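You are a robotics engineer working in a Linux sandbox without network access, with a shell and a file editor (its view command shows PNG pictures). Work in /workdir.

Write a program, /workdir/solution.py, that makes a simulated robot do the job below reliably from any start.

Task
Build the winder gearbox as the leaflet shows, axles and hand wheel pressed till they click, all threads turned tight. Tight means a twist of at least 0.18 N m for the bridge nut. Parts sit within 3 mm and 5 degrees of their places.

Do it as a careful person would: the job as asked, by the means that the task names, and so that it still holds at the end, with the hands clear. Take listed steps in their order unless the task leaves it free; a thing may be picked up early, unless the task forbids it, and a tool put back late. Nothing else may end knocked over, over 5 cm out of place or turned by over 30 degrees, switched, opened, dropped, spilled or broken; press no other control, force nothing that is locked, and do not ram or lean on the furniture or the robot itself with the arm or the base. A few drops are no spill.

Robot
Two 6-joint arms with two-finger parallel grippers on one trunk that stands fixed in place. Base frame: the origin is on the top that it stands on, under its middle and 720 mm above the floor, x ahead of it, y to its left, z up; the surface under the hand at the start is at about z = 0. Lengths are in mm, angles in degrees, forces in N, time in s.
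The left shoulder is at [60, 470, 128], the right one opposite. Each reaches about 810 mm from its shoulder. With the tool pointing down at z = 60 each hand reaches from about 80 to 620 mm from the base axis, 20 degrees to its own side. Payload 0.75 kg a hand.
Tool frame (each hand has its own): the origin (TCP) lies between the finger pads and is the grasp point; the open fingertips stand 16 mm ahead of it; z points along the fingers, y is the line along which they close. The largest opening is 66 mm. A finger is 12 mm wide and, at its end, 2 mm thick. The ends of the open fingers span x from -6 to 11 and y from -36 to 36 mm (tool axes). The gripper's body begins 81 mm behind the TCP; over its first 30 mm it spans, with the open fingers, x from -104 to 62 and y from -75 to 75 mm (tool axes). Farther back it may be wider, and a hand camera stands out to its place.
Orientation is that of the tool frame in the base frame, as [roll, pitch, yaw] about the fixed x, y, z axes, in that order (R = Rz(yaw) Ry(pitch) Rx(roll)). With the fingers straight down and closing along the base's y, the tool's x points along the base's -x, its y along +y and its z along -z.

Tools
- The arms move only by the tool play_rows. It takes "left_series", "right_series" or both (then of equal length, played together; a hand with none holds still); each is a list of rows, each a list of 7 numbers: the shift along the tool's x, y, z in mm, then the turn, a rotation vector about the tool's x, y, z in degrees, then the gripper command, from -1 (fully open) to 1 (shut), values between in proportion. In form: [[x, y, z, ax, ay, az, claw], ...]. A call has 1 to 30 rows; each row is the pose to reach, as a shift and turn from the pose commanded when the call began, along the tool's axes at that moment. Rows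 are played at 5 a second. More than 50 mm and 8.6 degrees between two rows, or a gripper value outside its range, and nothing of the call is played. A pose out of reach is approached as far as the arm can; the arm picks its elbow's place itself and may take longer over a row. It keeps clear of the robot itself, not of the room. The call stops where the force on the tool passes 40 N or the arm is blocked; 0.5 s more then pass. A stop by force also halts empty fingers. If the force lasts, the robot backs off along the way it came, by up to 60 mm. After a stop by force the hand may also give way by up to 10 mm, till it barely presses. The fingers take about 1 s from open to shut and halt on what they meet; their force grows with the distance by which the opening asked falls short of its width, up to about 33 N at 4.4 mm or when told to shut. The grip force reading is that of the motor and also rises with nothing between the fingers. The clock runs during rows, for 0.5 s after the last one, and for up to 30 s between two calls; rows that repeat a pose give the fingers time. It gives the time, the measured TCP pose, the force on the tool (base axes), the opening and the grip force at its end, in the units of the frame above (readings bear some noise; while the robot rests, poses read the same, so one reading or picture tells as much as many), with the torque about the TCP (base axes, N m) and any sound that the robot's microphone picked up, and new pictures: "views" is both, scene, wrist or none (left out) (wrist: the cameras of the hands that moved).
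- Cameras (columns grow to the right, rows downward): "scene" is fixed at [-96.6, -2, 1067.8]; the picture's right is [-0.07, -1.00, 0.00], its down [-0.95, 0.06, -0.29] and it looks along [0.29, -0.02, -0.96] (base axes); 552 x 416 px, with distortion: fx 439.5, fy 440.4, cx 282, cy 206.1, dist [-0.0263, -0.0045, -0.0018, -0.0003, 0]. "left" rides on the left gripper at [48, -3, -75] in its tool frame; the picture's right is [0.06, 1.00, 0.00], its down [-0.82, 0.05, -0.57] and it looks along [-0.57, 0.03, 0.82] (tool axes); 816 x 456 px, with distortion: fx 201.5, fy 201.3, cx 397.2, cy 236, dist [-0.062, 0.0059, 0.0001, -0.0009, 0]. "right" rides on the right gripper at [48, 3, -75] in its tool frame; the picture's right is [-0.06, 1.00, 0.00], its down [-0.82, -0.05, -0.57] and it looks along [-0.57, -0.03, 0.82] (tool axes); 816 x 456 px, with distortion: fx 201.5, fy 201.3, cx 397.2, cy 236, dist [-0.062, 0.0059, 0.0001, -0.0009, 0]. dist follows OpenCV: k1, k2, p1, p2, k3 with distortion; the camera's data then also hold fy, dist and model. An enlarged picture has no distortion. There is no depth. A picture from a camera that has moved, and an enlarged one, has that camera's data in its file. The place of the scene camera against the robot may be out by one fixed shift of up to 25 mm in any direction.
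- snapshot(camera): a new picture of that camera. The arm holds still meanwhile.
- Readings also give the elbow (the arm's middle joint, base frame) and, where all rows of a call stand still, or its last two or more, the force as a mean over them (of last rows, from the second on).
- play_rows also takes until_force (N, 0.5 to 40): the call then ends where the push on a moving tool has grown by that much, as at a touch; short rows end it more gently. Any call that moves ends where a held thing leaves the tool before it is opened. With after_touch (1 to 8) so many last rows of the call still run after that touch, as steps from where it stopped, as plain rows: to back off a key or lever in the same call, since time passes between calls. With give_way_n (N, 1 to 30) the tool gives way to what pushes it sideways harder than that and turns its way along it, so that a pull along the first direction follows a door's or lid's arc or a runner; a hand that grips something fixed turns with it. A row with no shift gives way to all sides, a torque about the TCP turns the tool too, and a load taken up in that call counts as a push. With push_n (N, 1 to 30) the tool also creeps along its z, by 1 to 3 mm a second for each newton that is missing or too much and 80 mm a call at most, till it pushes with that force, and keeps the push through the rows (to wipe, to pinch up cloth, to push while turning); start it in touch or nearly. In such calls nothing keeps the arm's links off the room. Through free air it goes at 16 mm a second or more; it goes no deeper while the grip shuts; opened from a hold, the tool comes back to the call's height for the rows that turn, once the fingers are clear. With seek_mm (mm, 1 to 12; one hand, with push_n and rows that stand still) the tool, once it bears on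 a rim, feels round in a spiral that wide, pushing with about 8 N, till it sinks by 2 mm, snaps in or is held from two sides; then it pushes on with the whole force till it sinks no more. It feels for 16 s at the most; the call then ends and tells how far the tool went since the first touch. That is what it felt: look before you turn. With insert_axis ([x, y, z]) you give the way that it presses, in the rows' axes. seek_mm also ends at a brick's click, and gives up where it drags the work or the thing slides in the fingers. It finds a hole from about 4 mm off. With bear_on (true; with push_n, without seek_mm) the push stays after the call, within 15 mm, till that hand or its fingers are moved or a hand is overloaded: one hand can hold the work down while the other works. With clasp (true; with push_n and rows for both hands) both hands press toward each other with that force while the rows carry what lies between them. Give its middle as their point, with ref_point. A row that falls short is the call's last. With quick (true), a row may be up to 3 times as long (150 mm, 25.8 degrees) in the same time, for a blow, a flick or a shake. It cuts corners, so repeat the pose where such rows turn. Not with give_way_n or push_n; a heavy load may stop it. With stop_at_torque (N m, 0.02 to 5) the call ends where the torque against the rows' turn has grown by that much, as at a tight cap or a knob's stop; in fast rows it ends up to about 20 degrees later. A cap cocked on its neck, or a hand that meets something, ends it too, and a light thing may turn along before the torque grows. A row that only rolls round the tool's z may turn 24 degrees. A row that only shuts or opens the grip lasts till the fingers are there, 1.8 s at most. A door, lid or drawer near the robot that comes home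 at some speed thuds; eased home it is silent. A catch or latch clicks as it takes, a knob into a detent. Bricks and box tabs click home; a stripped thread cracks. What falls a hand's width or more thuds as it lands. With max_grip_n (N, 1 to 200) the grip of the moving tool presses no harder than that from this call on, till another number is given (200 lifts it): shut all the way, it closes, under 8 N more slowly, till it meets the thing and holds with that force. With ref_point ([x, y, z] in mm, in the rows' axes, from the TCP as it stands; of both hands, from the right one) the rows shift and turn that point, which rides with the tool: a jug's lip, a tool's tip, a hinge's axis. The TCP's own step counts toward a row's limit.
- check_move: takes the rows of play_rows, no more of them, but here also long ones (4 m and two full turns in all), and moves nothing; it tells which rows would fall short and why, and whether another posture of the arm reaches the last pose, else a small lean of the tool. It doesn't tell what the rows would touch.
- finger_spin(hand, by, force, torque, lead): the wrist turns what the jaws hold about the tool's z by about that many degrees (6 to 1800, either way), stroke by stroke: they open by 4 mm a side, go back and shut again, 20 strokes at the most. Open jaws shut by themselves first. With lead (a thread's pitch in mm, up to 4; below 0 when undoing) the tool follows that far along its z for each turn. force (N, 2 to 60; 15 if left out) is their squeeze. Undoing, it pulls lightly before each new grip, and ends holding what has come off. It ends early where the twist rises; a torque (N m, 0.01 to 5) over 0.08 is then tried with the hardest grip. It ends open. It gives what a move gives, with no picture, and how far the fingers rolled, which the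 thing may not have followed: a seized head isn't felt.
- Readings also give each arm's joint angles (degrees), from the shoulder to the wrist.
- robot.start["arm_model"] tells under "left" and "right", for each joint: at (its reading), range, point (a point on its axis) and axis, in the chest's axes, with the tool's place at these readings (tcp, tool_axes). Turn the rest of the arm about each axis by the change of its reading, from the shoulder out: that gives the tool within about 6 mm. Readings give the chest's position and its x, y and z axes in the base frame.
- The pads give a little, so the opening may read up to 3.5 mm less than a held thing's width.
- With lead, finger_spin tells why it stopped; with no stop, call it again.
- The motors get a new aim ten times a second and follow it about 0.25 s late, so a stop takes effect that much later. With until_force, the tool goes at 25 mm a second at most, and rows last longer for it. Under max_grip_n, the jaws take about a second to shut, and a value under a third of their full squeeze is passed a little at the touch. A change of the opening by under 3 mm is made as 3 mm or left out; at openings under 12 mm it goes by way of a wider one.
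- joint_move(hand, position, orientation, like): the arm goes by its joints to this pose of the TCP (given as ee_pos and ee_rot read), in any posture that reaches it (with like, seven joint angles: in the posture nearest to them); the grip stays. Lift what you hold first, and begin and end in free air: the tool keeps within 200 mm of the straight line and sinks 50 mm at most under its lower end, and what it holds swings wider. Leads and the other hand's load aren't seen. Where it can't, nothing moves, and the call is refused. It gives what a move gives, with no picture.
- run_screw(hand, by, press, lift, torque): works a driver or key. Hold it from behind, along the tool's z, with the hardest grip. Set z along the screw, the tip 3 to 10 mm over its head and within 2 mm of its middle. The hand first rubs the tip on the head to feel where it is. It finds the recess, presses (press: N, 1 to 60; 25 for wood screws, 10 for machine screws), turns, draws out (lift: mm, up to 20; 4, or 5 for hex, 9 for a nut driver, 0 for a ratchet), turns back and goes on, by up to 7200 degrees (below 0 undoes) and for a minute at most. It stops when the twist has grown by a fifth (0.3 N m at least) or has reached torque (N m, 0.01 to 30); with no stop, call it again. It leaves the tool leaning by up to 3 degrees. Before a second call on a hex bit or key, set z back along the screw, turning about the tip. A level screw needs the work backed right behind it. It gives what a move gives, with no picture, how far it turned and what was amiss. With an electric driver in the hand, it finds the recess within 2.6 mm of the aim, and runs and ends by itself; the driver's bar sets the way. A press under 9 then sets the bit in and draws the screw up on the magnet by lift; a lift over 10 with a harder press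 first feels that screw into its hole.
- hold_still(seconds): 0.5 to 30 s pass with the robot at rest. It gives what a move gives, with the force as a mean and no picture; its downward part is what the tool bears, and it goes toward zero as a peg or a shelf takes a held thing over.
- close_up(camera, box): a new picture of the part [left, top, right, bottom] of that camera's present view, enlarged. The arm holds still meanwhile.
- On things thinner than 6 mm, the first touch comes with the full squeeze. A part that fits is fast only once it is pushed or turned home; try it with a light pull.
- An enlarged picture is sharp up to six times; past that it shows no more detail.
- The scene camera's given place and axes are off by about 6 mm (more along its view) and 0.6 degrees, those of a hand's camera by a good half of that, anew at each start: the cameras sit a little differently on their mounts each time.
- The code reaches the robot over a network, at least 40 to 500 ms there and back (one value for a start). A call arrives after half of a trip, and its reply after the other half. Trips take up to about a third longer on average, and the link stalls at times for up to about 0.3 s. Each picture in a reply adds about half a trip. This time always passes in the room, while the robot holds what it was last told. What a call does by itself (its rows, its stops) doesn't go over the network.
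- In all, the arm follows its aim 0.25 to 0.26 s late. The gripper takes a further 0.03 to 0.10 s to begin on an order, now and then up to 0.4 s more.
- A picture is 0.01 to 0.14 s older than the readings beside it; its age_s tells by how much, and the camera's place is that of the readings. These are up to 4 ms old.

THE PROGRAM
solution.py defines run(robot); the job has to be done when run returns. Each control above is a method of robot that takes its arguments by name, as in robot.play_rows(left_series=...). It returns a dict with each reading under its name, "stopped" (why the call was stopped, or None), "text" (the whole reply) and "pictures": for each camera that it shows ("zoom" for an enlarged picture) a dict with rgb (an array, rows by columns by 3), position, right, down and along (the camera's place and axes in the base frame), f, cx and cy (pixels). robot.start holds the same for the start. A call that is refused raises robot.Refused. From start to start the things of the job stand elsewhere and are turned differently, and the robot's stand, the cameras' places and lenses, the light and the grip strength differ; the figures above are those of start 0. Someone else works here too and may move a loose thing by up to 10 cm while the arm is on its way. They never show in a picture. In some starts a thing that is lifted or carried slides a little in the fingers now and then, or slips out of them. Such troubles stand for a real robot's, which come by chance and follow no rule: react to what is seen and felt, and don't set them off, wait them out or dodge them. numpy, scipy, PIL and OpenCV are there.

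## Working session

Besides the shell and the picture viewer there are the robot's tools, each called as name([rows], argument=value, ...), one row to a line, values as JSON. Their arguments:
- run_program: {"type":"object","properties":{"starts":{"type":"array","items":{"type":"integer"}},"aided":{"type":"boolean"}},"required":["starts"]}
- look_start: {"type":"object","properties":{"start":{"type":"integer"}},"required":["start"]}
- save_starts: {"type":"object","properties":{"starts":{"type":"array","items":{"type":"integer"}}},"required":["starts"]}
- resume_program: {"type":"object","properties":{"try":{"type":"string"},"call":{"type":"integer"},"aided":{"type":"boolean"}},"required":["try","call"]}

Start 0 reads:
time: 0.0
left_ee_pos: [330.9, 123.9, 225.8]
left_ee_rot: [179.1, -0.7, 179.8]
left_ft_force: [-0.3, 0.0, -0.3]
left_moment: [-0.01, 0.04, -0.04]
left_gripper_width: 66.0
left_finger_force: 0.1
left_joint angles: [51.9, 17.1, 0.0, 67.5, 0.0, 96.5, 51.7]
left_elbow: [149.0, 356.2, 397.1]
right_ee_pos: [327.7, -129.4, 225.3]
right_ee_rot: [-179.0, -0.7, -179.5]
right_ft_force: [0.5, -0.5, -0.2]
right_moment: [0.0, -0.03, 0.01]
right_gripper_width: 66.0
right_finger_force: 0.1
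right_joint angles: [51.8, 15.6, 0.0, 69.8, 0.0, 95.8, 51.3]
right_elbow: [145.9, -361.0, 400.8]
chest position: [0.0, -0.1, 128.1]
chest axes: [[1.0, 0.0004, 0.0], [-0.0004, 1.0, 0.0], [0.0, 0.0, 1.0]]
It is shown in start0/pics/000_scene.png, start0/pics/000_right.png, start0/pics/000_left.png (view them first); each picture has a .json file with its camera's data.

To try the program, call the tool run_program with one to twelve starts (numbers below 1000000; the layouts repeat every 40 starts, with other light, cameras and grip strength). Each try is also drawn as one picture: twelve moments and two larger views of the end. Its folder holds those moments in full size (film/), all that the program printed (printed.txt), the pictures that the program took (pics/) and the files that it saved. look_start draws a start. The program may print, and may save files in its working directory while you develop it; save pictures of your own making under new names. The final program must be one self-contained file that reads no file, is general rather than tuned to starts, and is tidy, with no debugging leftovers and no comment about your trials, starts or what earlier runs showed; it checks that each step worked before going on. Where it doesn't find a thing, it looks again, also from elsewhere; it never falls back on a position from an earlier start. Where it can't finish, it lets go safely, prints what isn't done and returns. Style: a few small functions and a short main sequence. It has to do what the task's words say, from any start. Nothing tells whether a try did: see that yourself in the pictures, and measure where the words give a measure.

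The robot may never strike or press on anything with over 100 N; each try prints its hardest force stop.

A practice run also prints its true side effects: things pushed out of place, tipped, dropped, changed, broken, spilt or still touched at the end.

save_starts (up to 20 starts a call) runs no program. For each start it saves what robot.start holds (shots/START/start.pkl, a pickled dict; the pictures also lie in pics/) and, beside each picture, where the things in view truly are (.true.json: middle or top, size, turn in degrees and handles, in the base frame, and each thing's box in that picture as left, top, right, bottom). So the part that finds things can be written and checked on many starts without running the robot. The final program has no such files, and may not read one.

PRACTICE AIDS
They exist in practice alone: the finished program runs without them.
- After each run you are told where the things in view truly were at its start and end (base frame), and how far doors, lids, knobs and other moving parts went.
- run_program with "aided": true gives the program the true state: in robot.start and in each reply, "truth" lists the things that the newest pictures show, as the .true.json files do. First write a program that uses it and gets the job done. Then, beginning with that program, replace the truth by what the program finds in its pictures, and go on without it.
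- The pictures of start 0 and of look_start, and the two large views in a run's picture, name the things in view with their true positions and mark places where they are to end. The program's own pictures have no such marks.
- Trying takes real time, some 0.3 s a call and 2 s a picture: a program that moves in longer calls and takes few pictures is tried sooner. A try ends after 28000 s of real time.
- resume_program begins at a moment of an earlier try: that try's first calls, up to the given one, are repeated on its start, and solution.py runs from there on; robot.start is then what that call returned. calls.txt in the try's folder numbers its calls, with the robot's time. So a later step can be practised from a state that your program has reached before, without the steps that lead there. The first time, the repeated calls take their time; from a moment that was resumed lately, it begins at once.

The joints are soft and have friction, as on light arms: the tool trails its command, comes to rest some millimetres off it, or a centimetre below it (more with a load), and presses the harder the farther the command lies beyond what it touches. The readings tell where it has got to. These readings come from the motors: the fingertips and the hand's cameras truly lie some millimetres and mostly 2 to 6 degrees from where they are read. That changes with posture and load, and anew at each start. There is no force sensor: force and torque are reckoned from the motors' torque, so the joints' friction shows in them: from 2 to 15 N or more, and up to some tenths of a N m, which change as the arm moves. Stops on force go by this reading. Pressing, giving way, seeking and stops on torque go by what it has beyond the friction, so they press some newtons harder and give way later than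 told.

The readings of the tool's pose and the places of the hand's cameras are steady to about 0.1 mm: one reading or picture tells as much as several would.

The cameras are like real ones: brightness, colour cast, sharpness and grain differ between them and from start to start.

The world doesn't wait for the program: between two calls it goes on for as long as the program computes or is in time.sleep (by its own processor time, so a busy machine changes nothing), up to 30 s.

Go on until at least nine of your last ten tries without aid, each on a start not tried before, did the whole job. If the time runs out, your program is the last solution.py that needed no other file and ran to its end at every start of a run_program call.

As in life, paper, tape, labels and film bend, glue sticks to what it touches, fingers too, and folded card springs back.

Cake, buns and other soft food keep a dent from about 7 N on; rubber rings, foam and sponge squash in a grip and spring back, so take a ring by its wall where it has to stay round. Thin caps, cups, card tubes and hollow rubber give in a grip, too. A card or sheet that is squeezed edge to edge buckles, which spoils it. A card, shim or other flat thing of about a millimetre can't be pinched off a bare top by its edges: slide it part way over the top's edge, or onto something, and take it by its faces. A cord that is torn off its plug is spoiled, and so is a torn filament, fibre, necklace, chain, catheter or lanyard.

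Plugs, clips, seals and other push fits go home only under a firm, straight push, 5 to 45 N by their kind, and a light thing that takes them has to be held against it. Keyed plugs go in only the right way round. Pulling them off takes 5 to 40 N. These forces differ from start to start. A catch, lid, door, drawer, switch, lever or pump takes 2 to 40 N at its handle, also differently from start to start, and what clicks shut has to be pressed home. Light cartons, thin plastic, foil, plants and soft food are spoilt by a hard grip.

```bash
cd /workdir; ls -laR . | head -50; cat start0/pics/*.json; nproc; free -g; python3 -c "import cv2, scipy, numpy; print(cv2.__version__, scipy.__version__, numpy.__version__)"; pip list 2>/dev/null
```

```text
.:
total 16
drwxr-xr-x  4 agent agent 4096 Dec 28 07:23 .
drwxr-xr-x 22 root  root  4096 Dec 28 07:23 ..
drwxr-xr-x  2 agent agent 4096 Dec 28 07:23 pics
drwxr-xr-x  3 agent agent 4096 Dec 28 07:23 start0

./pics:
total 8
drwxr-xr-x 2 agent agent 4096 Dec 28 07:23 .
drwxr-xr-x 4 agent agent 4096 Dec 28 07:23 ..

./start0:
total 12
drwxr-xr-x 3 agent agent 4096 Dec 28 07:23 .
drwxr-xr-x 4 agent agent 4096 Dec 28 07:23 ..
drwxr-xr-x 2 agent agent 4096 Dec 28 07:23 pics

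./start0/pics:
total 1232
drwxr-xr-x 2 agent agent   4096 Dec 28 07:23 .
drwxr-xr-x 3 agent agent   4096 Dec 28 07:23 ..
-rw-r--r-- 1 agent agent    273 Jan  1  1970 000_left.json
-rw-r--r-- 1 agent agent 407423 Jan  1  1970 000_left.png
-rw-r--r-- 1 agent agent    276 Jan  1  1970 000_right.json
-rw-r--r-- 1 agent agent 493969 Jan  1  1970 000_right.png
-rw-r--r-- 1 agent agent    275 Jan  1  1970 000_scene.json
-rw-r--r-- 1 agent agent 332820 Jan  1  1970 000_scene.png
{"position": [282.9, 119.7, 300.5], "right": [-0.0593, 0.9982, 0.0152], "down": [0.8234, 0.0402, 0.5661], "along": [0.5644, 0.0462, -0.8242], "f": 201.5, "cx": 397.2, "cy": 236.0, "fy": 201.3, "dist": [-0.062, 0.0059, 0.0001, -0.0009, 0], "model": "radial", "age_s": 0.031}{"position": [281.0, -126.0, 300.5], "right": [0.0484, 0.9987, -0.0183], "down": [0.8241, -0.0295, 0.5657], "along": [0.5644, -0.0424, -0.8245], "f": 201.5, "cx": 397.2, "cy": 236.0, "fy": 201.3, "dist": [-0.062, 0.0059, 0.0001, -0.0009, 0], "model": "radial", "age_s": 0.039}{"position": [-96.6, -2.0, 1067.8], "right": [-0.0654, -0.9979, 0.0], "down": [-0.9542, 0.0626, -0.2926], "along": [0.292, -0.0191, -0.9562], "f": 439.5, "cx": 282.0, "cy": 206.1, "fy": 440.4, "dist": [-0.0263, -0.0045, -0.0018, -0.0003, 0], "model": "radial", "age_s": 0.06}2
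               total        used        free      shared  buff/cache   available
Mem:               3           0           3           0           0           3
Swap:              0           0           0
4.12.0 1.16.1 2.3.5
```

View /workdir/start0/pics/000_scene.png

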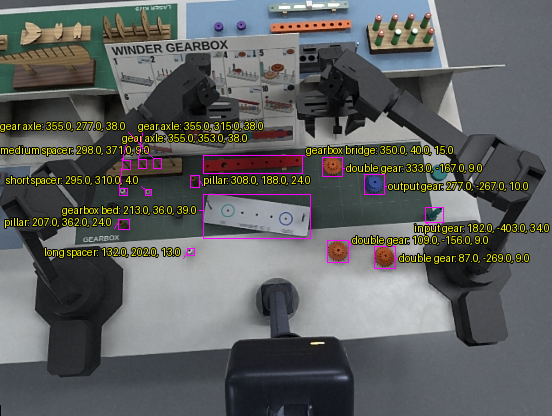

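View /workdir/start0/pics/000_right.png

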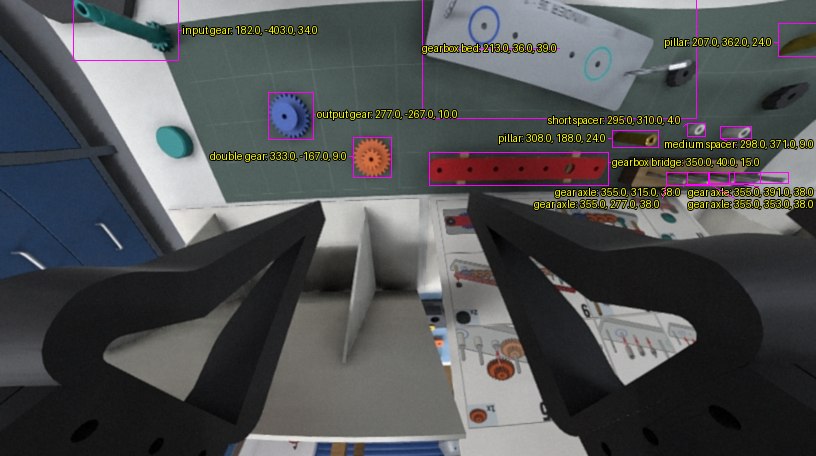

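View /workdir/start0/pics/000_left.png

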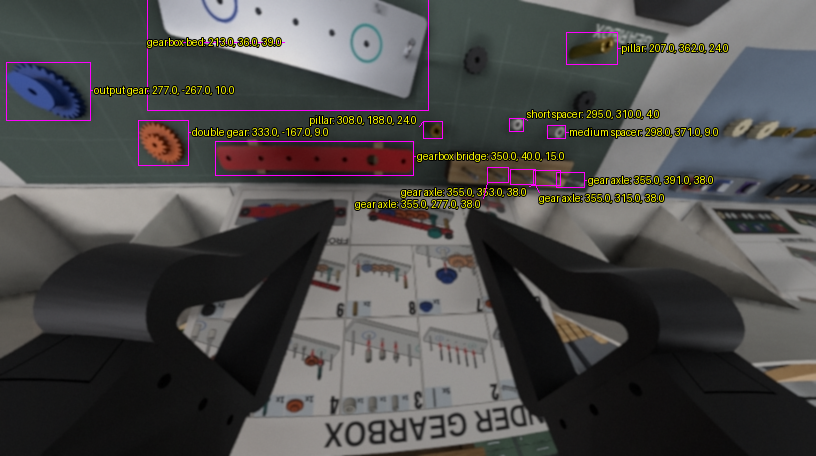

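save_starts(starts=[0,1,2,3,4,5,6,7,8,9,10,11,12,13,14,15,16,17,18,19])

```text
shots/0: start.pkl, pics/000_scene.true.json, pics/000_right.true.json, pics/000_left.true.json
shots/1: start.pkl, pics/000_scene.true.json, pics/000_right.true.json, pics/000_left.true.json
shots/2: start.pkl, pics/000_scene.true.json, pics/000_right.true.json, pics/000_left.true.json
shots/3: start.pkl, pics/000_scene.true.json, pics/000_right.true.json, pics/000_left.true.json
shots/4: start.pkl, pics/000_scene.true.json, pics/000_right.true.json, pics/000_left.true.json
shots/5: start.pkl, pics/000_scene.true.json, pics/000_right.true.json, pics/000_left.true.json
shots/6: start.pkl, pics/000_scene.true.json, pics/000_right.true.json, pics/000_left.true.json
shots/7: start.pkl, pics/000_scene.true.json, pics/000_right.true.json, pics/000_left.true.json
shots/8: start.pkl, pics/000_scene.true.json, pics/000_right.true.json, pics/000_left.true.json
shots/9: start.pkl, pics/000_scene.true.json, pics/000_right.true.json, pics/000_left.true.json
shots/10: start.pkl, pics/000_scene.true.json, pics/000_right.true.json, pics/000_left.true.json
shots/11: start.pkl, pics/000_scene.true.json, pics/000_right.true.json, pics/000_left.true.json
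shots/12: start.pkl, pics/000_scene.true.json, pics/000_right.true.json, pics/000_left.true.json
shots/13: start.pkl, pics/000_scene.true.json, pics/000_right.true.json, pics/000_left.true.json
shots/14: start.pkl, pics/000_scene.true.json, pics/000_right.true.json, pics/000_left.true.json
shots/15: start.pkl, pics/000_scene.true.json, pics/000_right.true.json, pics/000_left.true.json
shots/16: start.pkl, pics/000_scene.true.json, pics/000_right.true.json, pics/000_left.true.json
shots/17: start.pkl, pics/000_scene.true.json, pics/000_right.true.json, pics/000_left.true.json
shots/18: start.pkl, pics/000_scene.true.json, pics/000_right.true.json, pics/000_left.true.json
shots/19: start.pkl, pics/000_scene.true.json, pics/000_right.true.json, pics/000_left.true.json
```

look_start(start=1)

```text
time: 0.0
left_ee_pos: [320.4, 150.2, 225.8]
left_ee_rot: [179.0, -0.8, 179.8]
left_ft_force: [-1.2, 0.0, -0.2]
left_moment: [0.0, -0.04, 0.03]
left_gripper_width: 65.9
left_finger_force: 0.0
left_joint angles: [50.9, 11.2, 0.0, 75.9, 0.0, 94.1, 50.6]
left_elbow: [134.0, 379.0, 411.1]
right_ee_pos: [322.7, -140.0, 225.2]
right_ee_rot: [-179.0, -0.8, -179.6]
right_ft_force: [-0.1, -0.9, 0.6]
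right_moment: [-0.03, 0.0, -0.02]
right_gripper_width: 65.9
right_finger_force: 0.0
right_joint angles: [51.4, 13.3, 0.0, 73.1, 0.1, 94.9, 51.0]
right_elbow: [139.1, -370.9, 405.9]
chest position: [-0.1, 0.2, 127.9]
chest axes: [[1.0, 0.0, 0.0], [0.0, 1.0, 0.0], [0.0, 0.0, 1.0]]
pictures: runs/002_start1/pics/000_scene.png, runs/002_start1/pics/000_right.png, runs/002_start1/pics/000_left.png
```

save_starts(starts=[20,21,22,23,24,25,26,27,28,29,30,31,32,33,34,35,36,37,38,39])

```text
shots/20: start.pkl, pics/000_scene.true.json, pics/000_right.true.json, pics/000_left.true.json
shots/21: start.pkl, pics/000_scene.true.json, pics/000_right.true.json, pics/000_left.true.json
shots/22: start.pkl, pics/000_scene.true.json, pics/000_right.true.json, pics/000_left.true.json
shots/23: start.pkl, pics/000_scene.true.json, pics/000_right.true.json, pics/000_left.true.json
shots/24: start.pkl, pics/000_scene.true.json, pics/000_right.true.json, pics/000_left.true.json
shots/25: start.pkl, pics/000_scene.true.json, pics/000_right.true.json, pics/000_left.true.json
shots/26: start.pkl, pics/000_scene.true.json, pics/000_right.true.json, pics/000_left.true.json
shots/27: start.pkl, pics/000_scene.true.json, pics/000_right.true.json, pics/000_left.true.json
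shots/28: start.pkl, pics/000_scene.true.json, pics/000_right.true.json, pics/000_left.true.json
shots/29: start.pkl, pics/000_scene.true.json, pics/000_right.true.json, pics/000_left.true.json
shots/30: start.pkl, pics/000_scene.true.json, pics/000_right.true.json, pics/000_left.true.json
shots/31: start.pkl, pics/000_scene.true.json, pics/000_right.true.json, pics/000_left.true.json
shots/32: start.pkl, pics/000_scene.true.json, pics/000_right.true.json, pics/000_left.true.json
shots/33: start.pkl, pics/000_scene.true.json, pics/000_right.true.json, pics/000_left.true.json
shots/34: start.pkl, pics/000_scene.true.json, pics/000_right.true.json, pics/000_left.true.json
shots/35: start.pkl, pics/000_scene.true.json, pics/000_right.true.json, pics/000_left.true.json
shots/36: start.pkl, pics/000_scene.true.json, pics/000_right.true.json, pics/000_left.true.json
shots/37: start.pkl, pics/000_scene.true.json, pics/000_right.true.json, pics/000_left.true.json
shots/38: start.pkl, pics/000_scene.true.json, pics/000_right.true.json, pics/000_left.true.json
shots/39: start.pkl, pics/000_scene.true.json, pics/000_right.true.json, pics/000_left.true.json
```

```bash
cd /workdir; ls -R shots/0; cat shots/0/pics/000_scene.true.json; echo; python3 -c "
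import pickle
s=pickle.load(open('shots/0/start.pkl','rb'))
for k,v in s.items():
    if k=='pictures':
        for c,p in v.items():
            print(c,{a:(b if a!='rgb' else b.shape) for a,b in p.items()})
    else: print(k,repr(v))
"
```

```text
shots/0:
pics
start.pkl

shots/0/pics:
000_left.json
000_left.png
000_left.true.json
000_right.json
000_right.png
000_right.true.json
000_scene.json
000_scene.png
000_scene.true.json
{"time_s": 0.0, "things": [{"name": "gearbox bed", "centre": [213.0, 36.0, 39.0], "size": [260.0, 76.0, 78.0], "yaw": -102.0, "tilt": 0, "foot_top_z": [0.0, 78.0], "box": [203, 194, 310, 238]}, {"name": "short spacer", "centre": [295.0, 310.0, 4.0], "size": [13.0, 13.0, 9.0], "yaw": 98.0, "tilt": 0, "foot_top_z": [0.0, 9.0], "box": [145, 189, 151, 195]}, {"name": "medium spacer", "centre": [298.0, 371.0, 9.0], "size": [13.0, 13.0, 18.0], "yaw": 66.0, "tilt": 0, "foot_top_z": [0.0, 18.0], "box": [119, 188, 127, 195]}, {"name": "long spacer", "centre": [132.0, 202.0, 13.0], "size": [13.0, 13.0, 27.0], "yaw": 2.0, "tilt": 0, "foot_top_z": [0.0, 27.0], "box": [187, 248, 194, 255]}, {"name": "input gear", "centre": [182.0, -403.0, 34.0], "size": [27.0, 27.0, 67.0], "yaw": -75.0, "tilt": 0, "foot_top_z": [0.0, 67.0], "box": [425, 207, 443, 222]}, {"name": "double gear", "centre": [333.0, -167.0, 9.0], "size": [51.0, 51.0, 17.0], "yaw": -42.0, "tilt": 0, "foot_top_z": [0.0, 17.0], "box": [322, 157, 342, 176]}, {"name": "double gear", "centre": [87.0, -269.0, 9.0], "size": [51.0, 51.0, 17.0], "yaw": -8.0, "tilt": 0, "foot_top_z": [0.0, 17.0], "box": [374, 246, 395, 268]}, {"name": "double gear", "centre": [109.0, -156.0, 9.0], "size": [51.0, 51.0, 17.0], "yaw": 8.0, "tilt": 0, "foot_top_z": [0.0, 17.0], "box": [327, 240, 348, 262]}, {"name": "output gear",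 "centre": [277.0, -267.0, 10.0], "size": [51.0, 51.0, 20.0], "yaw": 142.0, "tilt": 0, "foot_top_z": [0.0, 20.0], "box": [364, 174, 384, 194]}, {"name": "pillar", "centre": [207.0, 362.0, 24.0], "size": [13.0, 13.0, 48.0], "yaw": 174.0, "tilt": 0, "foot_top_z": [0.0, 48.0], "box": [118, 219, 129, 229]}, {"name": "pillar", "centre": [308.0, 188.0, 24.0], "size": [13.0, 13.0, 48.0], "yaw": 51.0, "tilt": 0, "foot_top_z": [0.0, 48.0], "box": [190, 175, 199, 187]}, {"name": "gearbox bridge", "centre": [350.0, 40.0, 15.0], "size": [256.0, 30.0, 6.0], "yaw": -90.0, "tilt": 0, "foot_top_z": [12.0, 18.0], "box": [203, 155, 302, 173]}, {"name": "gear axle", "centre": [355.0, 391.0, 38.0], "size": [6.0, 6.0, 64.0], "yaw": -90.0, "tilt": 0, "foot_top_z": [6.0, 70.0]}, {"name": "gear axle", "centre": [355.0, 353.0, 38.0], "size": [6.0, 6.0, 64.0], "yaw": -90.0, "tilt": 0, "foot_top_z": [6.0, 70.0], "box": [122, 160, 130, 169]}, {"name": "gear axle", "centre": [355.0, 315.0, 38.0], "size": [6.0, 6.0, 64.0], "yaw": -90.0, "tilt": 0, "foot_top_z": [6.0, 70.0], "box": [138, 159, 146, 168]}, {"name": "gear axle", "centre": [355.0, 277.0, 38.0], "size": [6.0, 6.0, 64.0], "yaw": -90.0, "tilt": 0, "foot_top_z": [6.0, 70.0], "box": [153, 158, 161, 168]}]}
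stopped None
text 'time: 0.0\nleft_ee_pos: [330.9, 123.9, 225.8]\nleft_ee_rot: [179.1, -0.7, 179.8]\nleft_ft_force: [-0.3, 0.0, -0.3]\nleft_moment: [-0.01, 0.04, -0.04]\nleft_gripper_width: 66.0\nleft_finger_force: 0.1\nleft_joint angles: [51.9, 17.1, 0.0, 67.5, 0.0, 96.5, 51.7]\nleft_elbow: [149.0, 356.2, 397.1]\nright_ee_pos: [327.7, -129.4, 225.3]\nright_ee_rot: [-179.0, -0.7, -179.5]\nright_ft_force: [0.5, -0.5, -0.2]\nright_moment: [0.0, -0.03, 0.01]\nright_gripper_width: 66.0\nright_finger_force: 0.1\nright_joint angles: [51.8, 15.6, 0.0, 69.8, 0.0, 95.8, 51.3]\nright_elbow: [145.9, -361.0, 400.8]\nchest position: [0.0, -0.1, 128.1]\nchest axes: [[1.0, 0.0004, 0.0], [-0.0004, 1.0, 0.0], [0.0, 0.0, 1.0]]'
time 0.0
left_ee_pos [330.9, 123.9, 225.8]
left_ee_rot [179.1, -0.7, 179.8]
left_ft_force [-0.3, 0.0, -0.3]
left_moment [-0.01, 0.04, -0.04]
left_gripper_width 66.0
left_finger_force 0.1
left_joint angles [51.9, 17.1, 0.0, 67.5, 0.0, 96.5, 51.7]
left_elbow [149.0, 356.2, 397.1]
right_ee_pos [327.7, -129.4, 225.3]
right_ee_rot [-179.0, -0.7, -179.5]
right_ft_force [0.5, -0.5, -0.2]
right_moment [0.0, -0.03, 0.01]
right_gripper_width 66.0
right_finger_force 0.1
right_joint angles [51.8, 15.6, 0.0, 69.8, 0.0, 95.8, 51.3]
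right_elbow [145.9, -361.0, 400.8]
chest position [0.0, -0.1, 128.1]
chest axes [[1.0, 0.0004, 0.0], [-0.0004, 1.0, 0.0], [0.0, 0.0, 1.0]]
scene {'position': array([ -96.6,   -2. , 1067.8]), 'right': array([-0.0654, -0.9979,  0.    ]), 'down': array([-0.9542,  0.0626, -0.2926]), 'along': array([ 0.292 , -0.0191, -0.9562]), 'f': 439.5, 'cx': 282.0, 'cy': 206.1, 'fy': 440.4, 'dist': array([-0.0263, -0.0045, -0.0018, -0.0003,  0.    ]), 'model': 'radial', 'age_s': 0.06, 'rgb': (416, 552, 3)}
right {'position': array([ 281. , -126. ,  300.5]), 'right': array([ 0.0484,  0.9987, -0.0183]), 'down': array([ 0.8241, -0.0295,  0.5657]), 'along': array([ 0.5644, -0.0424, -0.8245]), 'f': 201.5, 'cx': 397.2, 'cy': 236.0, 'fy': 201.3, 'dist': array([-0.062 ,  0.0059,  0.0001, -0.0009,  0.    ]), 'model': 'radial', 'age_s': 0.039, 'rgb': (456, 816, 3)}
left {'position': array([282.9, 119.7, 300.5]), 'right': array([-0.0593,  0.9982,  0.0152]), 'down': array([0.8234, 0.0402, 0.5661]), 'along': array([ 0.5644,  0.0462, -0.8242]), 'f': 201.5, 'cx': 397.2, 'cy': 236.0, 'fy': 201.3, 'dist': array([-0.062 ,  0.0059,  0.0001, -0.0009,  0.    ]), 'model': 'radial', 'age_s': 0.031, 'rgb': (456, 816, 3)}
arm_model {'left': {'at': [51.93, 17.07, 0.0, 67.54, 0.05, 96.54, 51.71], 'range': [[-175.0, 175.0], [-104.0, 70.0], [0.0, 0.0], [2.0, 178.0], [-175.0, 175.0], [-105.0, 126.0], [-175.0, 175.0]], 'point': [[60.0, 470.0, -48.0], [60.0, 470.0, 0.0], [60.0, 470.0, 0.0], [149.4, 355.8, 269.3], [272.2, 199.1, 288.1], [333.6, 120.7, 297.5], [332.2, 122.3, 192.7]], 'axis': [[0.0, 0.0, -1.0], [0.7873, 0.6166, 0.0], [0.0, 0.0, 0.0], [0.7873, 0.6166, 0.0], [-0.6139, 0.7838, -0.0938], [0.7873, 0.6165, -0.0008], [0.0131, -0.0154, 0.9998]], 'slides': [False, False, False, False, False, False, False], 'tcp': [331.0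, 123.8, 97.8], 'tool_axes': [[-0.9999, 0.0031, 0.0124], [0.0033, 0.9999, 0.0154], [-0.0123, 0.0154, -0.9998]]}, 'right': {'at': [51.83, 15.65, 0.0, 69.75, 0.02, 95.84, 51.3], 'range': [[-175.0, 175.0], [-104.0, 70.0], [0.0, 0.0], [2.0, 178.0], [-175.0, 175.0], [-105.0, 126.0], [-175.0, 175.0]], 'point': [[60.0, -470.0, -48.0], [60.0, -470.0, 0.0], [60.0, -470.0, 0.0], [145.4, -361.3, 272.9], [268.6, -204.6, 288.9], [330.2, -126.2, 296.9], [328.8, -128.0, 192.2]], 'axis': [[0.0, 0.0, 1.0], [-0.7862, 0.618, 0.0], [0.0, 0.0, 0.0], [-0.7862, 0.618, 0.0], [0.616, 0.7837, 0.0802], [-0.7862, 0.618, 0.0004], [-0.0136, -0.0168, -0.9998]], 'slides': [False, False, False, False, False, False, False], 'tcp': [327.6, -129.6, 97.2], 'tool_axes': [[-0.9999, -0.0084, 0.013], [-0.0086, 0.9998, -0.0167], [-0.0128, -0.0168, -0.9998]]}}
```

View /workdir/runs/002_start1/pics/000_scene.png

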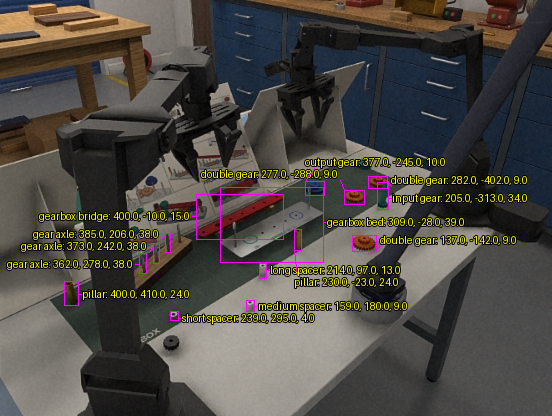

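```bash
cd /workdir; mkdir -p tmp; cat > tmp/mont.py <<'E'
import cv2, numpy as np, pickle, json
for g in range(4):
    ims=[cv2.imread(f'shots/{i}/pics/000_scene.png') for i in range(g*10,g*10+10)]
    ims=[cv2.resize(i,(552,416)) for i in ims]+[np.zeros((416,552,3),np.uint8)]*2
    cv2.imwrite(f'tmp/m{g}.png',np.vstack([np.hstack(ims[r*3:r*3+3]) for r in range(4)]))
for i in range(40):
    s=pickle.load(open(f'shots/{i}/start.pkl','rb'))
    p=s['pictures']['scene']
    print(i,p['position'],p['along'],p['f'],p['rgb'].shape,s['pictures']['left']['f'],s['pictures']['left']['rgb'].shape,s['left_ee_pos'],s['chest position'], s['arm_model']['left']['point'][1])
E
python3 tmp/mont.py
```

```text
0 [ -96.6   -2.  1067.8] [ 0.292  -0.0191 -0.9562] 439.5 (416, 552, 3) 201.5 (456, 816, 3) [330.9, 123.9, 225.8] [0.0, -0.1, 128.1] [60.0, 470.0, 0.0]
1 [-345.4  595.5  634.7] [ 0.6024 -0.6039 -0.5219] 475.5 (416, 552, 3) 201.5 (456, 816, 3) [320.4, 150.2, 225.8] [-0.1, 0.2, 127.9] [60.0, 470.0, 0.0]
2 [-284.8  583.   683.1] [ 0.5844 -0.5486 -0.5979] 538.3 (416, 552, 3) 201.5 (456, 816, 3) [322.2, 144.3, 226.0] [-0.2, -0.1, 128.2] [60.0, 470.0, 0.0]
3 [ -81.   -81.3 1113.9] [ 0.2893  0.0542 -0.9557] 475.9 (416, 552, 3) 201.5 (456, 816, 3) [396.0, 470.8, 261.2] [0.1, -0.0, 127.9] [60.0, 470.0, 0.0]
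4 [-203.1  183.7 1449.5] [ 0.3139 -0.1656 -0.9349] 553.1 (416, 552, 3) 201.5 (456, 816, 3) [276.9, 82.3, 271.1] [0.0, 0.0, 127.9] [60.0, 470.0, 0.0]
5 [-159.3  588.9 1223.5] [ 0.3322 -0.4343 -0.8372] 553.1 (416, 552, 3) 201.5 (456, 816, 3) [317.8, 154.1, 225.7] [-0.1, 0.0, 128.0] [60.0, 470.0, 0.0]
6 [-204.6  133.2 1437.1] [ 0.2992 -0.0935 -0.9496] 553.1 (416, 552, 3) 201.5 (456, 816, 3) [279.2, 74.8, 273.1] [0.1, -0.1, 128.0] [60.0, 470.0, 0.0]
7 [-214.4 -249.6 1086.5] [ 0.4075  0.1148 -0.906 ] 494.9 (416, 552, 3) 201.5 (456, 816, 3) [273.7, 92.9, 274.0] [0.0, -0.1, 127.9] [60.0, 470.0, 0.0]
8 [-319.9   71.4 1409.7] [ 0.3835 -0.0845 -0.9197] 553.1 (416, 552, 3) 201.5 (456, 816, 3) [335.0, 111.5, 224.9] [-0.1, 0.1, 128.0] [60.0, 470.0, 0.0]
9 [-167.9   15.1 1069. ] [ 0.3831  0.0154 -0.9236] 515.2 (416, 552, 3) 201.5 (456, 816, 3) [310.9, 168.7, 225.8] [0.2, -0.2, 127.9] [60.0, 470.0, 0.0]
10 [-292.8 -554.6  831. ] [ 0.5318  0.4333 -0.7276] 544.9 (416, 552, 3) 201.5 (456, 816, 3) [277.3, 82.6, 272.1] [0.2, 0.1, 128.0] [60.0, 470.0, 0.0]
11 [-134.7  328.8 1380.3] [ 0.3075 -0.2522 -0.9175] 553.1 (416, 552, 3) 201.5 (456, 816, 3) [330.7, 124.0, 225.2] [0.1, 0.1, 128.2] [60.0, 470.0, 0.0]
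12 [-199.1 -225.9 1409.3] [ 0.3014  0.1222 -0.9456] 553.1 (416, 552, 3) 201.5 (456, 816, 3) [304.1, 181.6, 268.8] [-0.0, 0.1, 128.1] [60.0, 470.0, 0.0]
13 [ -56.5   62.6 1049. ] [ 0.2537 -0.0305 -0.9668] 426.6 (416, 552, 3) 201.5 (456, 816, 3) [359.3, 213.7, 226.2] [-0.0, -0.1, 128.1] [60.0, 470.0, 0.0]
14 [-167.7  152.3 1437.9] [ 0.2793 -0.1455 -0.9491] 553.1 (416, 552, 3) 201.5 (456, 816, 3) [280.9, 68.1, 273.5] [-0.0, 0.1, 128.1] [60.0, 470.0, 0.0]
15 [-364.7 -648.5  745.4] [ 0.6479  0.5072 -0.5683] 470.0 (416, 552, 3) 201.5 (456, 816, 3) [336.4, 106.6, 248.6] [0.1, 0.1, 127.9] [60.0, 470.0, 0.0]
16 [-416.1 1481.4  799. ] [ 0.3737 -0.8373 -0.399 ] 553.1 (416, 552, 3) 201.5 (456, 816, 3) [324.7, 139.8, 254.8] [-0.0, 0.1, 127.9] [60.0, 470.0, 0.0]
17 [ -23.3  132.3 1122.2] [ 0.2861 -0.1292 -0.9494] 512.6 (416, 552, 3) 201.5 (456, 816, 3) [274.4, 91.2, 281.6] [-0.0, 0.1, 128.0] [60.0, 470.0, 0.0]
18 [  -1.  -833.2  482.3] [ 0.2898  0.831  -0.4748] 512.3 (416, 552, 3) 201.5 (456, 816, 3) [329.7, 125.8, 225.3] [0.0, -0.0, 128.0] [60.0, 470.0, 0.0]
19 [-121.7   29.4 1073.8] [ 0.3672 -0.0362 -0.9294] 476.0 (416, 552, 3) 201.5 (456, 816, 3) [320.8, 148.2, 225.9] [-0.0, 0.1, 127.9] [60.0, 470.0, 0.0]
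20 [-795.2 1009.  1082.5] [ 0.5856 -0.6109 -0.5328] 553.1 (416, 552, 3) 201.5 (456, 816, 3) [350.0, 33.5, 222.4] [-0.1, -0.1, 128.1] [60.0, 470.0, 0.0]
21 [ -28.1   39.9 1078.6] [ 0.2858 -0.1346 -0.9488] 482.0 (416, 552, 3) 201.5 (456, 816, 3) [287.4, 7.0, 224.5] [0.1, 0.1, 127.9] [60.0, 470.0, 0.0]
22 [ 44.3 685.1 771.7] [ 0.2066 -0.6308 -0.7479] 421.6 (416, 552, 3) 201.5 (456, 816, 3) [323.1, 141.9, 226.5] [-0.1, -0.1, 128.3] [60.0, 470.0, 0.0]
23 [-290.3 -679.4  679.2] [ 0.566   0.5797 -0.5862] 553.1 (416, 552, 3) 201.5 (456, 816, 3) [342.2, 83.8, 225.4] [0.2, 0.0, 127.9] [60.0, 470.0, 0.0]
24 [-58.7 509.7 998.8] [ 0.2818 -0.5518 -0.7849] 532.5 (416, 552, 3) 201.5 (456, 816, 3) [394.6, 469.0, 202.1] [-0.0, -0.0, 128.1] [60.0, 470.0, 0.0]
25 [-141.6  -47.8 1022.5] [ 0.3457  0.0731 -0.9355] 456.6 (416, 552, 3) 201.5 (456, 816, 3) [305.8, 178.6, 249.6] [0.0, 0.0, 128.0] [60.0, 470.0, 0.0]
26 [-151.   -12.4 1418.6] [ 0.2832 -0.023  -0.9588] 553.1 (416, 552, 3) 201.5 (456, 816, 3) [323.5, 142.4, 226.6] [0.1, 0.1, 128.0] [60.0, 470.0, 0.0]
27 [-176.5 -544.3  877.2] [ 0.4533  0.5111 -0.7303] 484.4 (416, 552, 3) 201.5 (456, 816, 3) [300.0, 188.9, 292.7] [-0.2, -0.1, 128.0] [60.0, 470.0, 0.0]
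28 [-135.3  -21.9 1073.9] [ 0.2651  0.006  -0.9642] 492.1 (416, 552, 3) 201.5 (456, 816, 3) [319.9, 149.8, 225.6] [0.1, -0.1, 127.9] [60.0, 470.0, 0.0]
29 [-474.9  810.7 1481.8] [ 0.4087 -0.4594 -0.7886] 553.1 (416, 552, 3) 201.5 (456, 816, 3) [346.5, 63.6, 224.3] [-0.1, -0.1, 127.9] [60.0, 470.0, 0.0]
30 [-141.2  324.6 1418. ] [ 0.3096 -0.2354 -0.9213] 553.1 (416, 552, 3) 201.5 (456, 816, 3) [316.9, 156.5, 226.1] [0.0, 0.0, 127.9] [60.0, 470.0, 0.0]
31 [-125.    72.4 1369. ] [ 0.2996 -0.0662 -0.9518] 553.1 (416, 552, 3) 201.5 (456, 816, 3) [276.8, 82.7, 269.1] [0.0, -0.3, 127.9] [60.0, 470.0, 0.0]
32 [-160.5  -29.1 1076.5] [ 0.4059  0.0074 -0.9139] 526.6 (416, 552, 3) 201.5 (456, 816, 3) [365.9, 201.4, 226.8] [-0.1, -0.1, 128.1] [60.0, 470.0, 0.0]
33 [-307.1 -602.9  676.5] [ 0.6268  0.5294 -0.5717] 471.8 (416, 552, 3) 201.5 (456, 816, 3) [335.8, 106.9, 225.0] [0.0, -0.0, 127.9] [60.0, 470.0, 0.0]
34 [-174.2 -822.6  412.6] [ 0.5123  0.786  -0.3461] 553.1 (416, 552, 3) 201.5 (456, 816, 3) [283.6, 54.4, 262.0] [0.0, -0.1, 128.0] [60.0, 470.0, 0.0]
35 [-156.7 -937.   948.4] [ 0.3152  0.666  -0.6761] 553.1 (416, 552, 3) 201.5 (456, 816, 3) [315.8, 158.1, 247.6] [-0.0, -0.0, 127.9] [60.0, 470.0, 0.0]
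36 [-121.8 -205.9 1103.7] [ 0.3196  0.1841 -0.9295] 498.5 (416, 552, 3) 201.5 (456, 816, 3) [325.2, 138.5, 226.9] [-0.1, 0.2, 128.1] [60.0, 470.0, 0.0]
37 [-160.5   61.8 1053.5] [ 0.3829 -0.1461 -0.9122] 404.0 (416, 552, 3) 201.5 (456, 816, 3) [342.0, 87.1, 224.8] [0.1, -0.0, 128.0] [60.0, 470.0, 0.0]
38 [ -33.4  185.6 1132.5] [ 0.3006 -0.2232 -0.9273] 425.2 (416, 552, 3) 201.5 (456, 816, 3) [394.3, 471.2, 202.1] [-0.0, 0.0, 128.2] [60.0, 470.0, 0.0]
39 [ -89.3   -6.  1108.3] [ 0.2994 -0.0838 -0.9504] 447.9 (416, 552, 3) 201.5 (456, 816, 3) [350.6, 37.3, 228.8] [-0.1, -0.1, 127.9] [60.0, 470.0, 0.0]
```

View /workdir/tmp/m0.png

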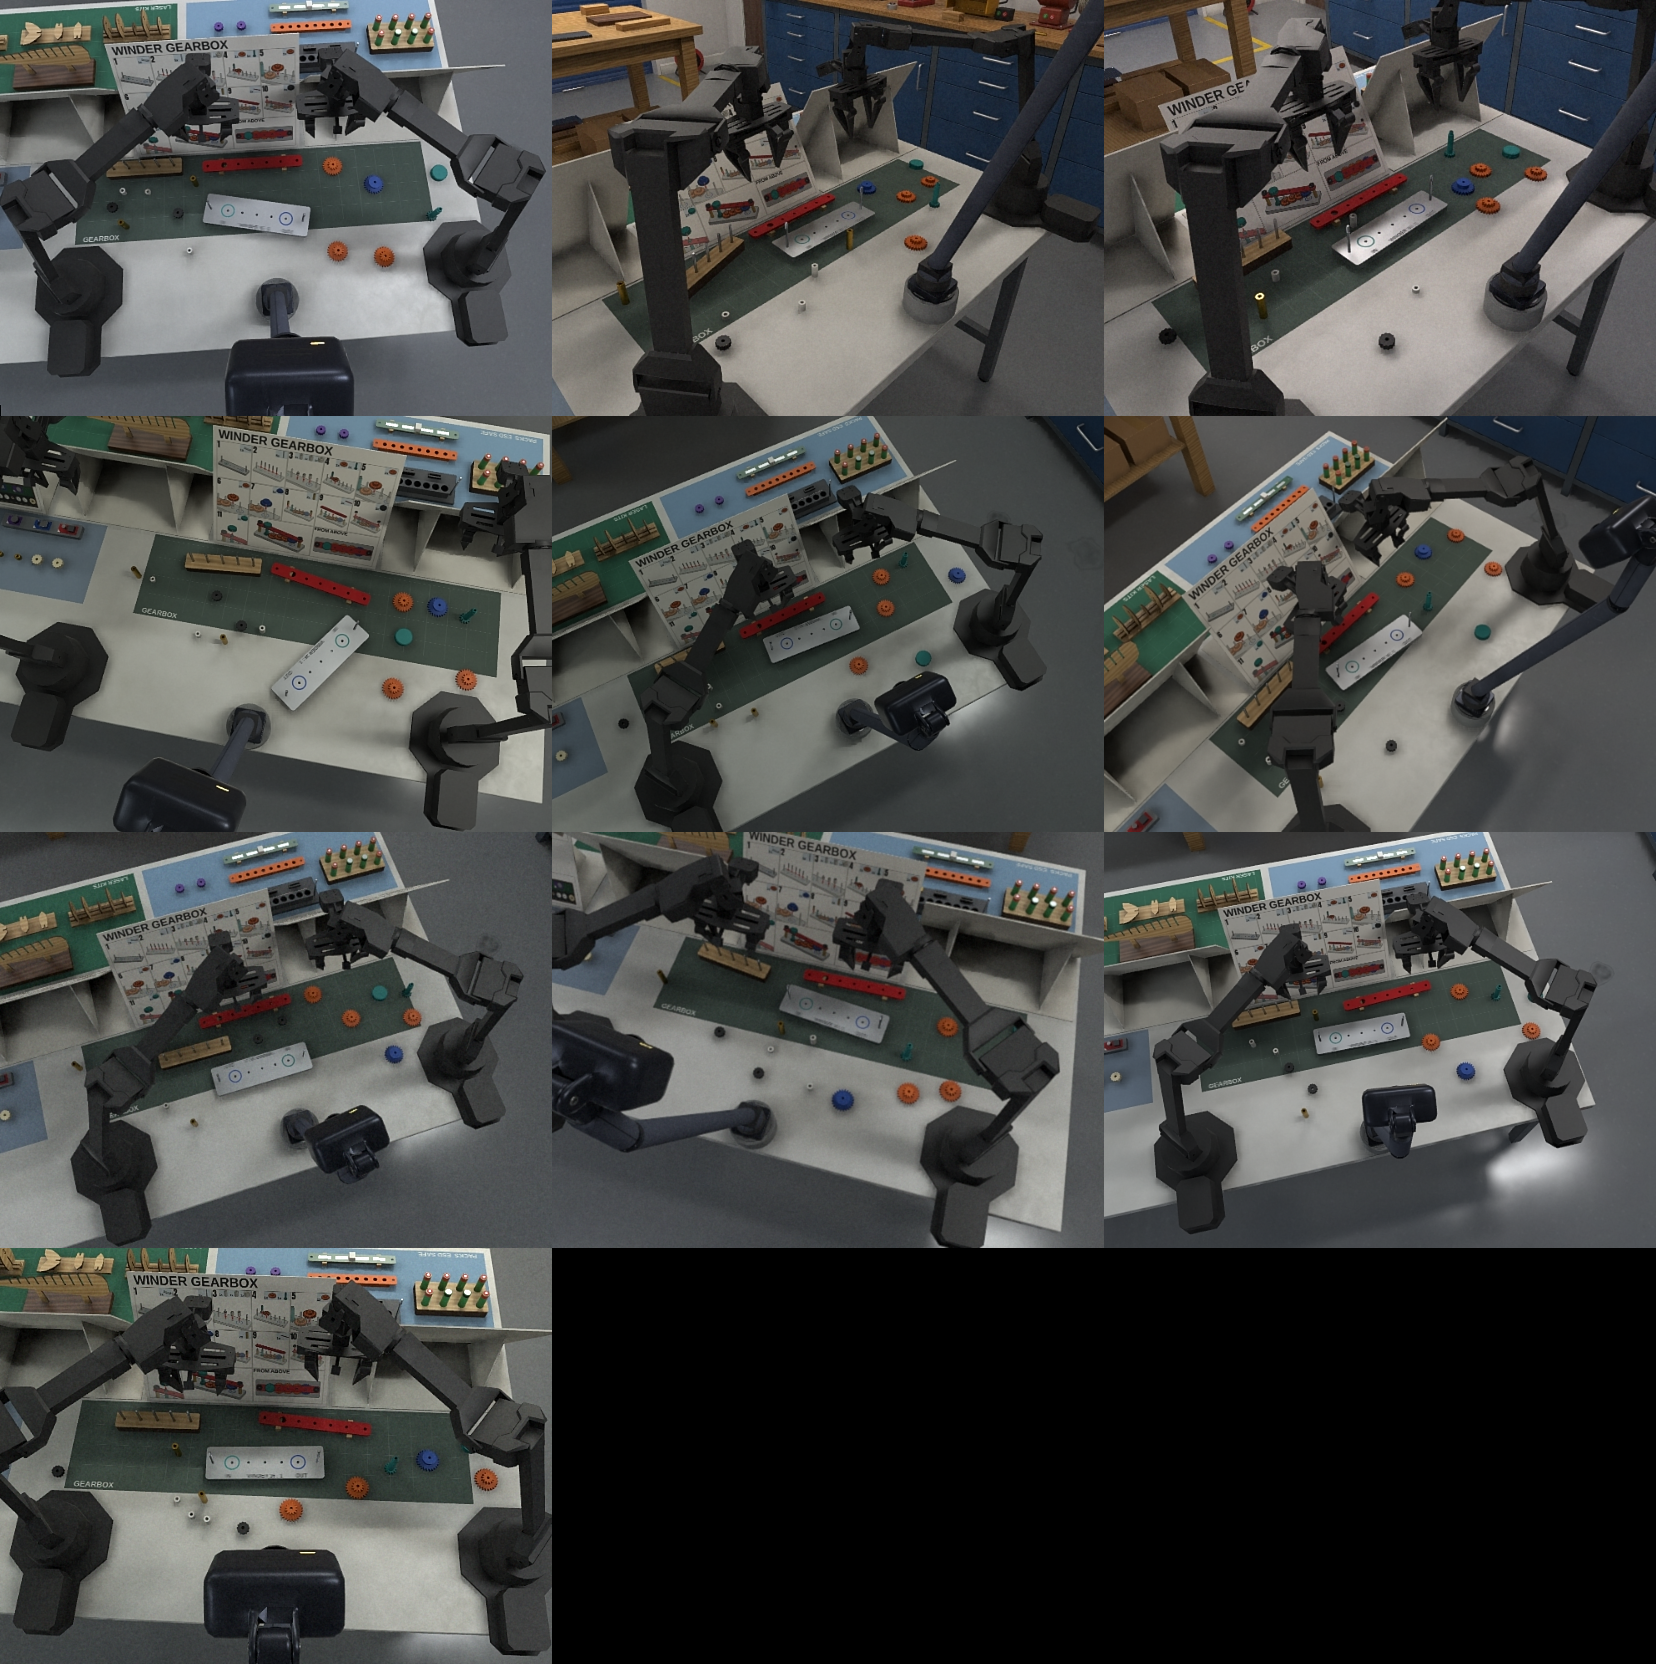

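```bash
cd /workdir; cat > solution.py <<'E'
import numpy as np, cv2
def run(robot):
    k=0
    for box in ([205,5,405,155],[210,5,310,80],[300,10,400,85],[205,70,305,145],[295,75,395,150],[260,190,380,300],[170,125,280,205],[370,160,490,250]):
        r=robot.close_up(camera='scene',box=box)
        print(r['text'])
        print({a:(b if a!='rgb' else b.shape) for a,b in r['pictures']['zoom'].items()})
    print(robot.start.get('truth'))
    print([m for m in dir(robot)])
E
```

```text
(no output)
```

run_program(starts=[3], aided=true)

```text
start 3: the program ran to its end; ended at 1 s after 8 calls; force stops 0; side effects: none; picture: runs/004_start3/film.png
truly, at the start (base frame, mm): gearbox bed middle [180.0, -137.0, 39.0], turned 144.0 degrees; short spacer middle [314.0, 312.0, 4.0], turned -148.0 degrees; medium spacer middle [193.0, 166.0, 9.0], turned -38.0 degrees; long spacer middle [233.0, 15.0, 13.0], turned -120.0 degrees; input gear middle [354.0, -472.0, 34.0], turned -33.0 degrees; double gear middle [368.0, -315.0, 9.0], turned 83.0 degrees; double gear middle [200.0, -486.0, 9.0], turned -140.0 degrees; double gear middle [149.0, -316.0, 9.0], turned -169.0 degrees; output gear middle [371.0, -402.0, 10.0], turned -91.0 degrees; pillar middle [318.0, 351.0, 24.0], turned 94.0 degrees; pillar middle [189.0, 99.0, 24.0], turned 99.0 degrees; gearbox bridge middle [374.0, -105.0, 15.0], turned -100.0 degrees; gear axle middle [374.0, 219.0, 38.0], turned -84.0 degrees; gear axle middle [378.0, 181.0, 38.0], turned -84.0 degrees; gear axle middle [382.0, 143.0, 38.0], turned -84.0 degrees; gear axle middle [385.0, 105.0, 38.0], turned -84.0 degrees
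truly, at the end (base frame, mm): gearbox bed middle [180.0, -137.0, 39.0], turned 144.0 degrees; short spacer middle [314.0, 312.0, 4.0], turned -148.0 degrees; medium spacer middle [193.0, 166.0, 9.0], turned -38.0 degrees; long spacer middle [233.0, 15.0, 13.0], turned -120.0 degrees; input gear middle [354.0, -472.0, 34.0], turned -33.0 degrees; double gear middle [368.0, -315.0, 9.0], turned 83.0 degrees; double gear middle [200.0, -486.0, 9.0], turned -140.0 degrees; double gear middle [149.0, -316.0, 9.0], turned -169.0 degrees; output gear middle [371.0, -402.0, 10.0], turned -91.0 degrees; pillar middle [318.0, 351.0, 24.0], turned 94.0 degrees; pillar middle [189.0, 99.0, 24.0], turned 99.0 degrees; gearbox bridge middle [374.0, -105.0, 15.0], turned -100.0 degrees; gear axle middle [374.0, 219.0, 38.0], turned -84.0 degrees; gear axle middle [378.0, 181.0, 38.0], turned -84.0 degrees; gear axle middle [382.0, 143.0, 38.0], turned -84.0 degrees; gear axle middle [385.0, 105.0, 38.0], turned -84.0 degrees
 78.0]}, {'name': 'short spacer', 'centre': [314.0, 312.0, 4.0], 'size': [13.0, 13.0, 9.0], 'yaw': -148.0, 'tilt': 0, 'foot_top_z': [0.0, 9.0]}, {'name': 'medium spacer', 'centre': [193.0, 166.0, 9.0], 'size': [13.0, 13.0, 18.0], 'yaw': -38.0, 'tilt': 0, 'foot_top_z': [0.0, 18.0]}, {'name': 'long spacer', 'centre': [233.0, 15.0, 13.0], 'size': [13.0, 13.0, 27.0], 'yaw': -120.0, 'tilt': 0, 'foot_top_z': [0.0, 27.0]}, {'name': 'input gear', 'centre': [354.0, -472.0, 34.0], 'size': [27.0, 27.0, 67.0], 'yaw': -33.0, 'tilt': 0, 'foot_top_z': [0.0, 67.0]}, {'name': 'double gear', 'centre': [368.0, -315.0, 9.0], 'size': [51.0, 51.0, 17.0], 'yaw': 83.0, 'tilt': 0, 'foot_top_z': [0.0, 17.0]}, {'name': 'double gear', 'centre': [200.0, -486.0, 9.0], 'size': [51.0, 51.0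, 17.0], 'yaw': -140.0, 'tilt': 0, 'foot_top_z': [0.0, 17.0]}, {'name': 'double gear', 'centre': [149.0, -316.0, 9.0], 'size': [51.0, 51.0, 17.0], 'yaw': -169.0, 'tilt': 0, 'foot_top_z': [0.0, 17.0]}, {'name': 'output gear', 'centre': [371.0, -402.0, 10.0], 'size': [51.0, 51.0, 20.0], 'yaw': -91.0, 'tilt': 0, 'foot_top_z': [0.0, 20.0]}, {'name': 'pillar', 'centre': [318.0, 351.0, 24.0], 'size': [13.0, 13.0, 48.0], 'yaw': 94.0, 'tilt': 0, 'foot_top_z': [0.0, 48.0]}, {'name': 'pillar', 'centre': [189.0, 99.0, 24.0], 'size': [13.0, 13.0, 48.0], 'yaw': 99.0, 'tilt': 0, 'foot_top_z': [0.0, 48.0]}, {'name': 'gearbox bridge', 'centre': [374.0, -105.0, 15.0], 'size': [256.0, 30.0, 6.0], 'yaw': -100.0, 'tilt': 0, 'foot_top_z': [12.0, 18.0]}, {'name': 'gear axle', 'centre': [374.0, 219.0, 38.0], 'size': [6.0, 6.0, 64.0], 'yaw': -84.0, 'tilt': 0, 'foot_top_z': [6.0, 70.0]}, {'name': 'gear axle', 'centre': [378.0, 181.0, 38.0], 'size': [6.0, 6.0, 64.0], 'yaw': -84.0, 'tilt': 0, 'foot_top_z': [6.0, 70.0]}, {'name': 'gear axle', 'centre': [382.0, 143.0, 38.0], 'size': [6.0, 6.0, 64.0], 'yaw': -84.0, 'tilt': 0, 'foot_top_z': [6.0, 70.0]}, {'name': 'gear axle', 'centre': [385.0, 105.0, 38.0], 'size': [6.0, 6.0, 64.0], 'yaw': -84.0, 'tilt': 0, 'foot_top_z': [6.0, 70.0]}]
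['Refused', '__class__', '__delattr__', '__dict__', '__dir__', '__doc__', '__eq__', '__firstlineno__', '__format__', '__ge__', '__getattr__', '__getattribute__', '__getstate__', '__gt__', '__hash__', '__init__', '__init_subclass__', '__le__', '__lt__', '__module__', '__ne__', '__new__', '__reduce__', '__reduce_ex__', '__repr__', '__setattr__', '__sizeof__', '__static_attributes__', '__str__', '__subclasshook__', '__weakref__', '_answer', '_n', 'start']
```

```bash
cd /workdir; ls -R runs/004_start3; head -c 1500 runs/004_start3/printed.txt; cat runs/004_start3/calls.txt
```

```text
runs/004_start3:
calls.txt
film
film.png
pics
printed.txt
solution.py

runs/004_start3/film:
00_0s.png
01_0s.png
02_0s.png
03_0s.png
04_0s.png
05_0s.png
06_1s.png
07_1s.png
08_1s.png
09_1s.png
10_1s.png
11_1s.png

runs/004_start3/pics:
000_left.json
000_left.png
000_right.json
000_right.png
000_scene.json
000_scene.png
001_zoom.json
001_zoom.png
002_zoom.json
002_zoom.png
003_zoom.json
003_zoom.png
004_zoom.json
004_zoom.png
005_zoom.json
005_zoom.png
006_zoom.json
006_zoom.png
007_zoom.json
007_zoom.png
008_zoom.json
008_zoom.png
2.75 times; it has an f, cx and cy of its own
{'position': array([ -81. ,  -81.3, 1113.9]), 'right': array([ 0.1842, -0.9829,  0.    ]), 'down': array([-0.9393, -0.1761, -0.2943]), 'along': array([ 0.2893,  0.0542, -0.9557]), 'f': 1307.2, 'cx': 212.1, 'cy': 555.4, 'age_s': 0.109, 'rgb': (417, 552, 3)}
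5.50 times; it has an f, cx and cy of its own
{'position': array([ -81. ,  -81.3, 1113.9]), 'right': array([ 0.1842, -0.9829,  0.    ]), 'down': array([-0.9393, -0.1761, -0.2943]), 'along': array([ 0.2893,  0.0542, -0.9557]), 'f': 2617.7, 'cx': 397.4, 'cy': 1108.2, 'age_s': 0.107, 'rgb': (417, 552, 3)}
5.49 times; it has an f, cx and cy of its own
{'position': array([ -81. ,  -81.3, 1113.9]), 'right': array([ 0.1842, -0.9829,  0.    ]), 'down': array([-0.9393, -0.1761, -0.2943]), 'along': array([ 0.2893,  0.0542, -0.9557]), 'f': 2611.2, 'cx': -99.2, 'cy': 1079.4, 'age_s': 0.137, 'rgb': (417, 552, 3)}
5.51 times; it has an f, cx and cy of its own
{'position': array([ -81. ,  -81.3, 1113.9]), 'right': array([ 0.1842, -0.9829,  0.    ]), 'down': array([-0.9393, -0.1761, -0.2943]), 'along': array([ 0.2893,  0.0542, -0.9557]), 'f': 2622.2, 'cx': 424.7, 'cy': 751.0, 'age_s': 0.124, 'rgb': (417, 552, 3)}
5.50 times; it has an f, cx and cy of its own
{'position': array([ -81. ,  -81.3, 1113.9]), 'right': array([ 0.1842, -0.9829,  0.    ]), 'down': array([-0.9393, -0.1761, -0.2943]), 'along': array([ 0.2893,  0.0542, -0.9557]), 'f': 2617.7, 'cx': -71.4, 'cy': 722.8, 'age_s': 0.111, 'rgb'1 0.1 s close_up
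2 0.2 s close_up
3 0.3 s close_up
4 0.5 s close_up
5 0.6 s close_up
6 0.7 s close_up
7 0.8 s close_up
8 1.0 s close_up
```

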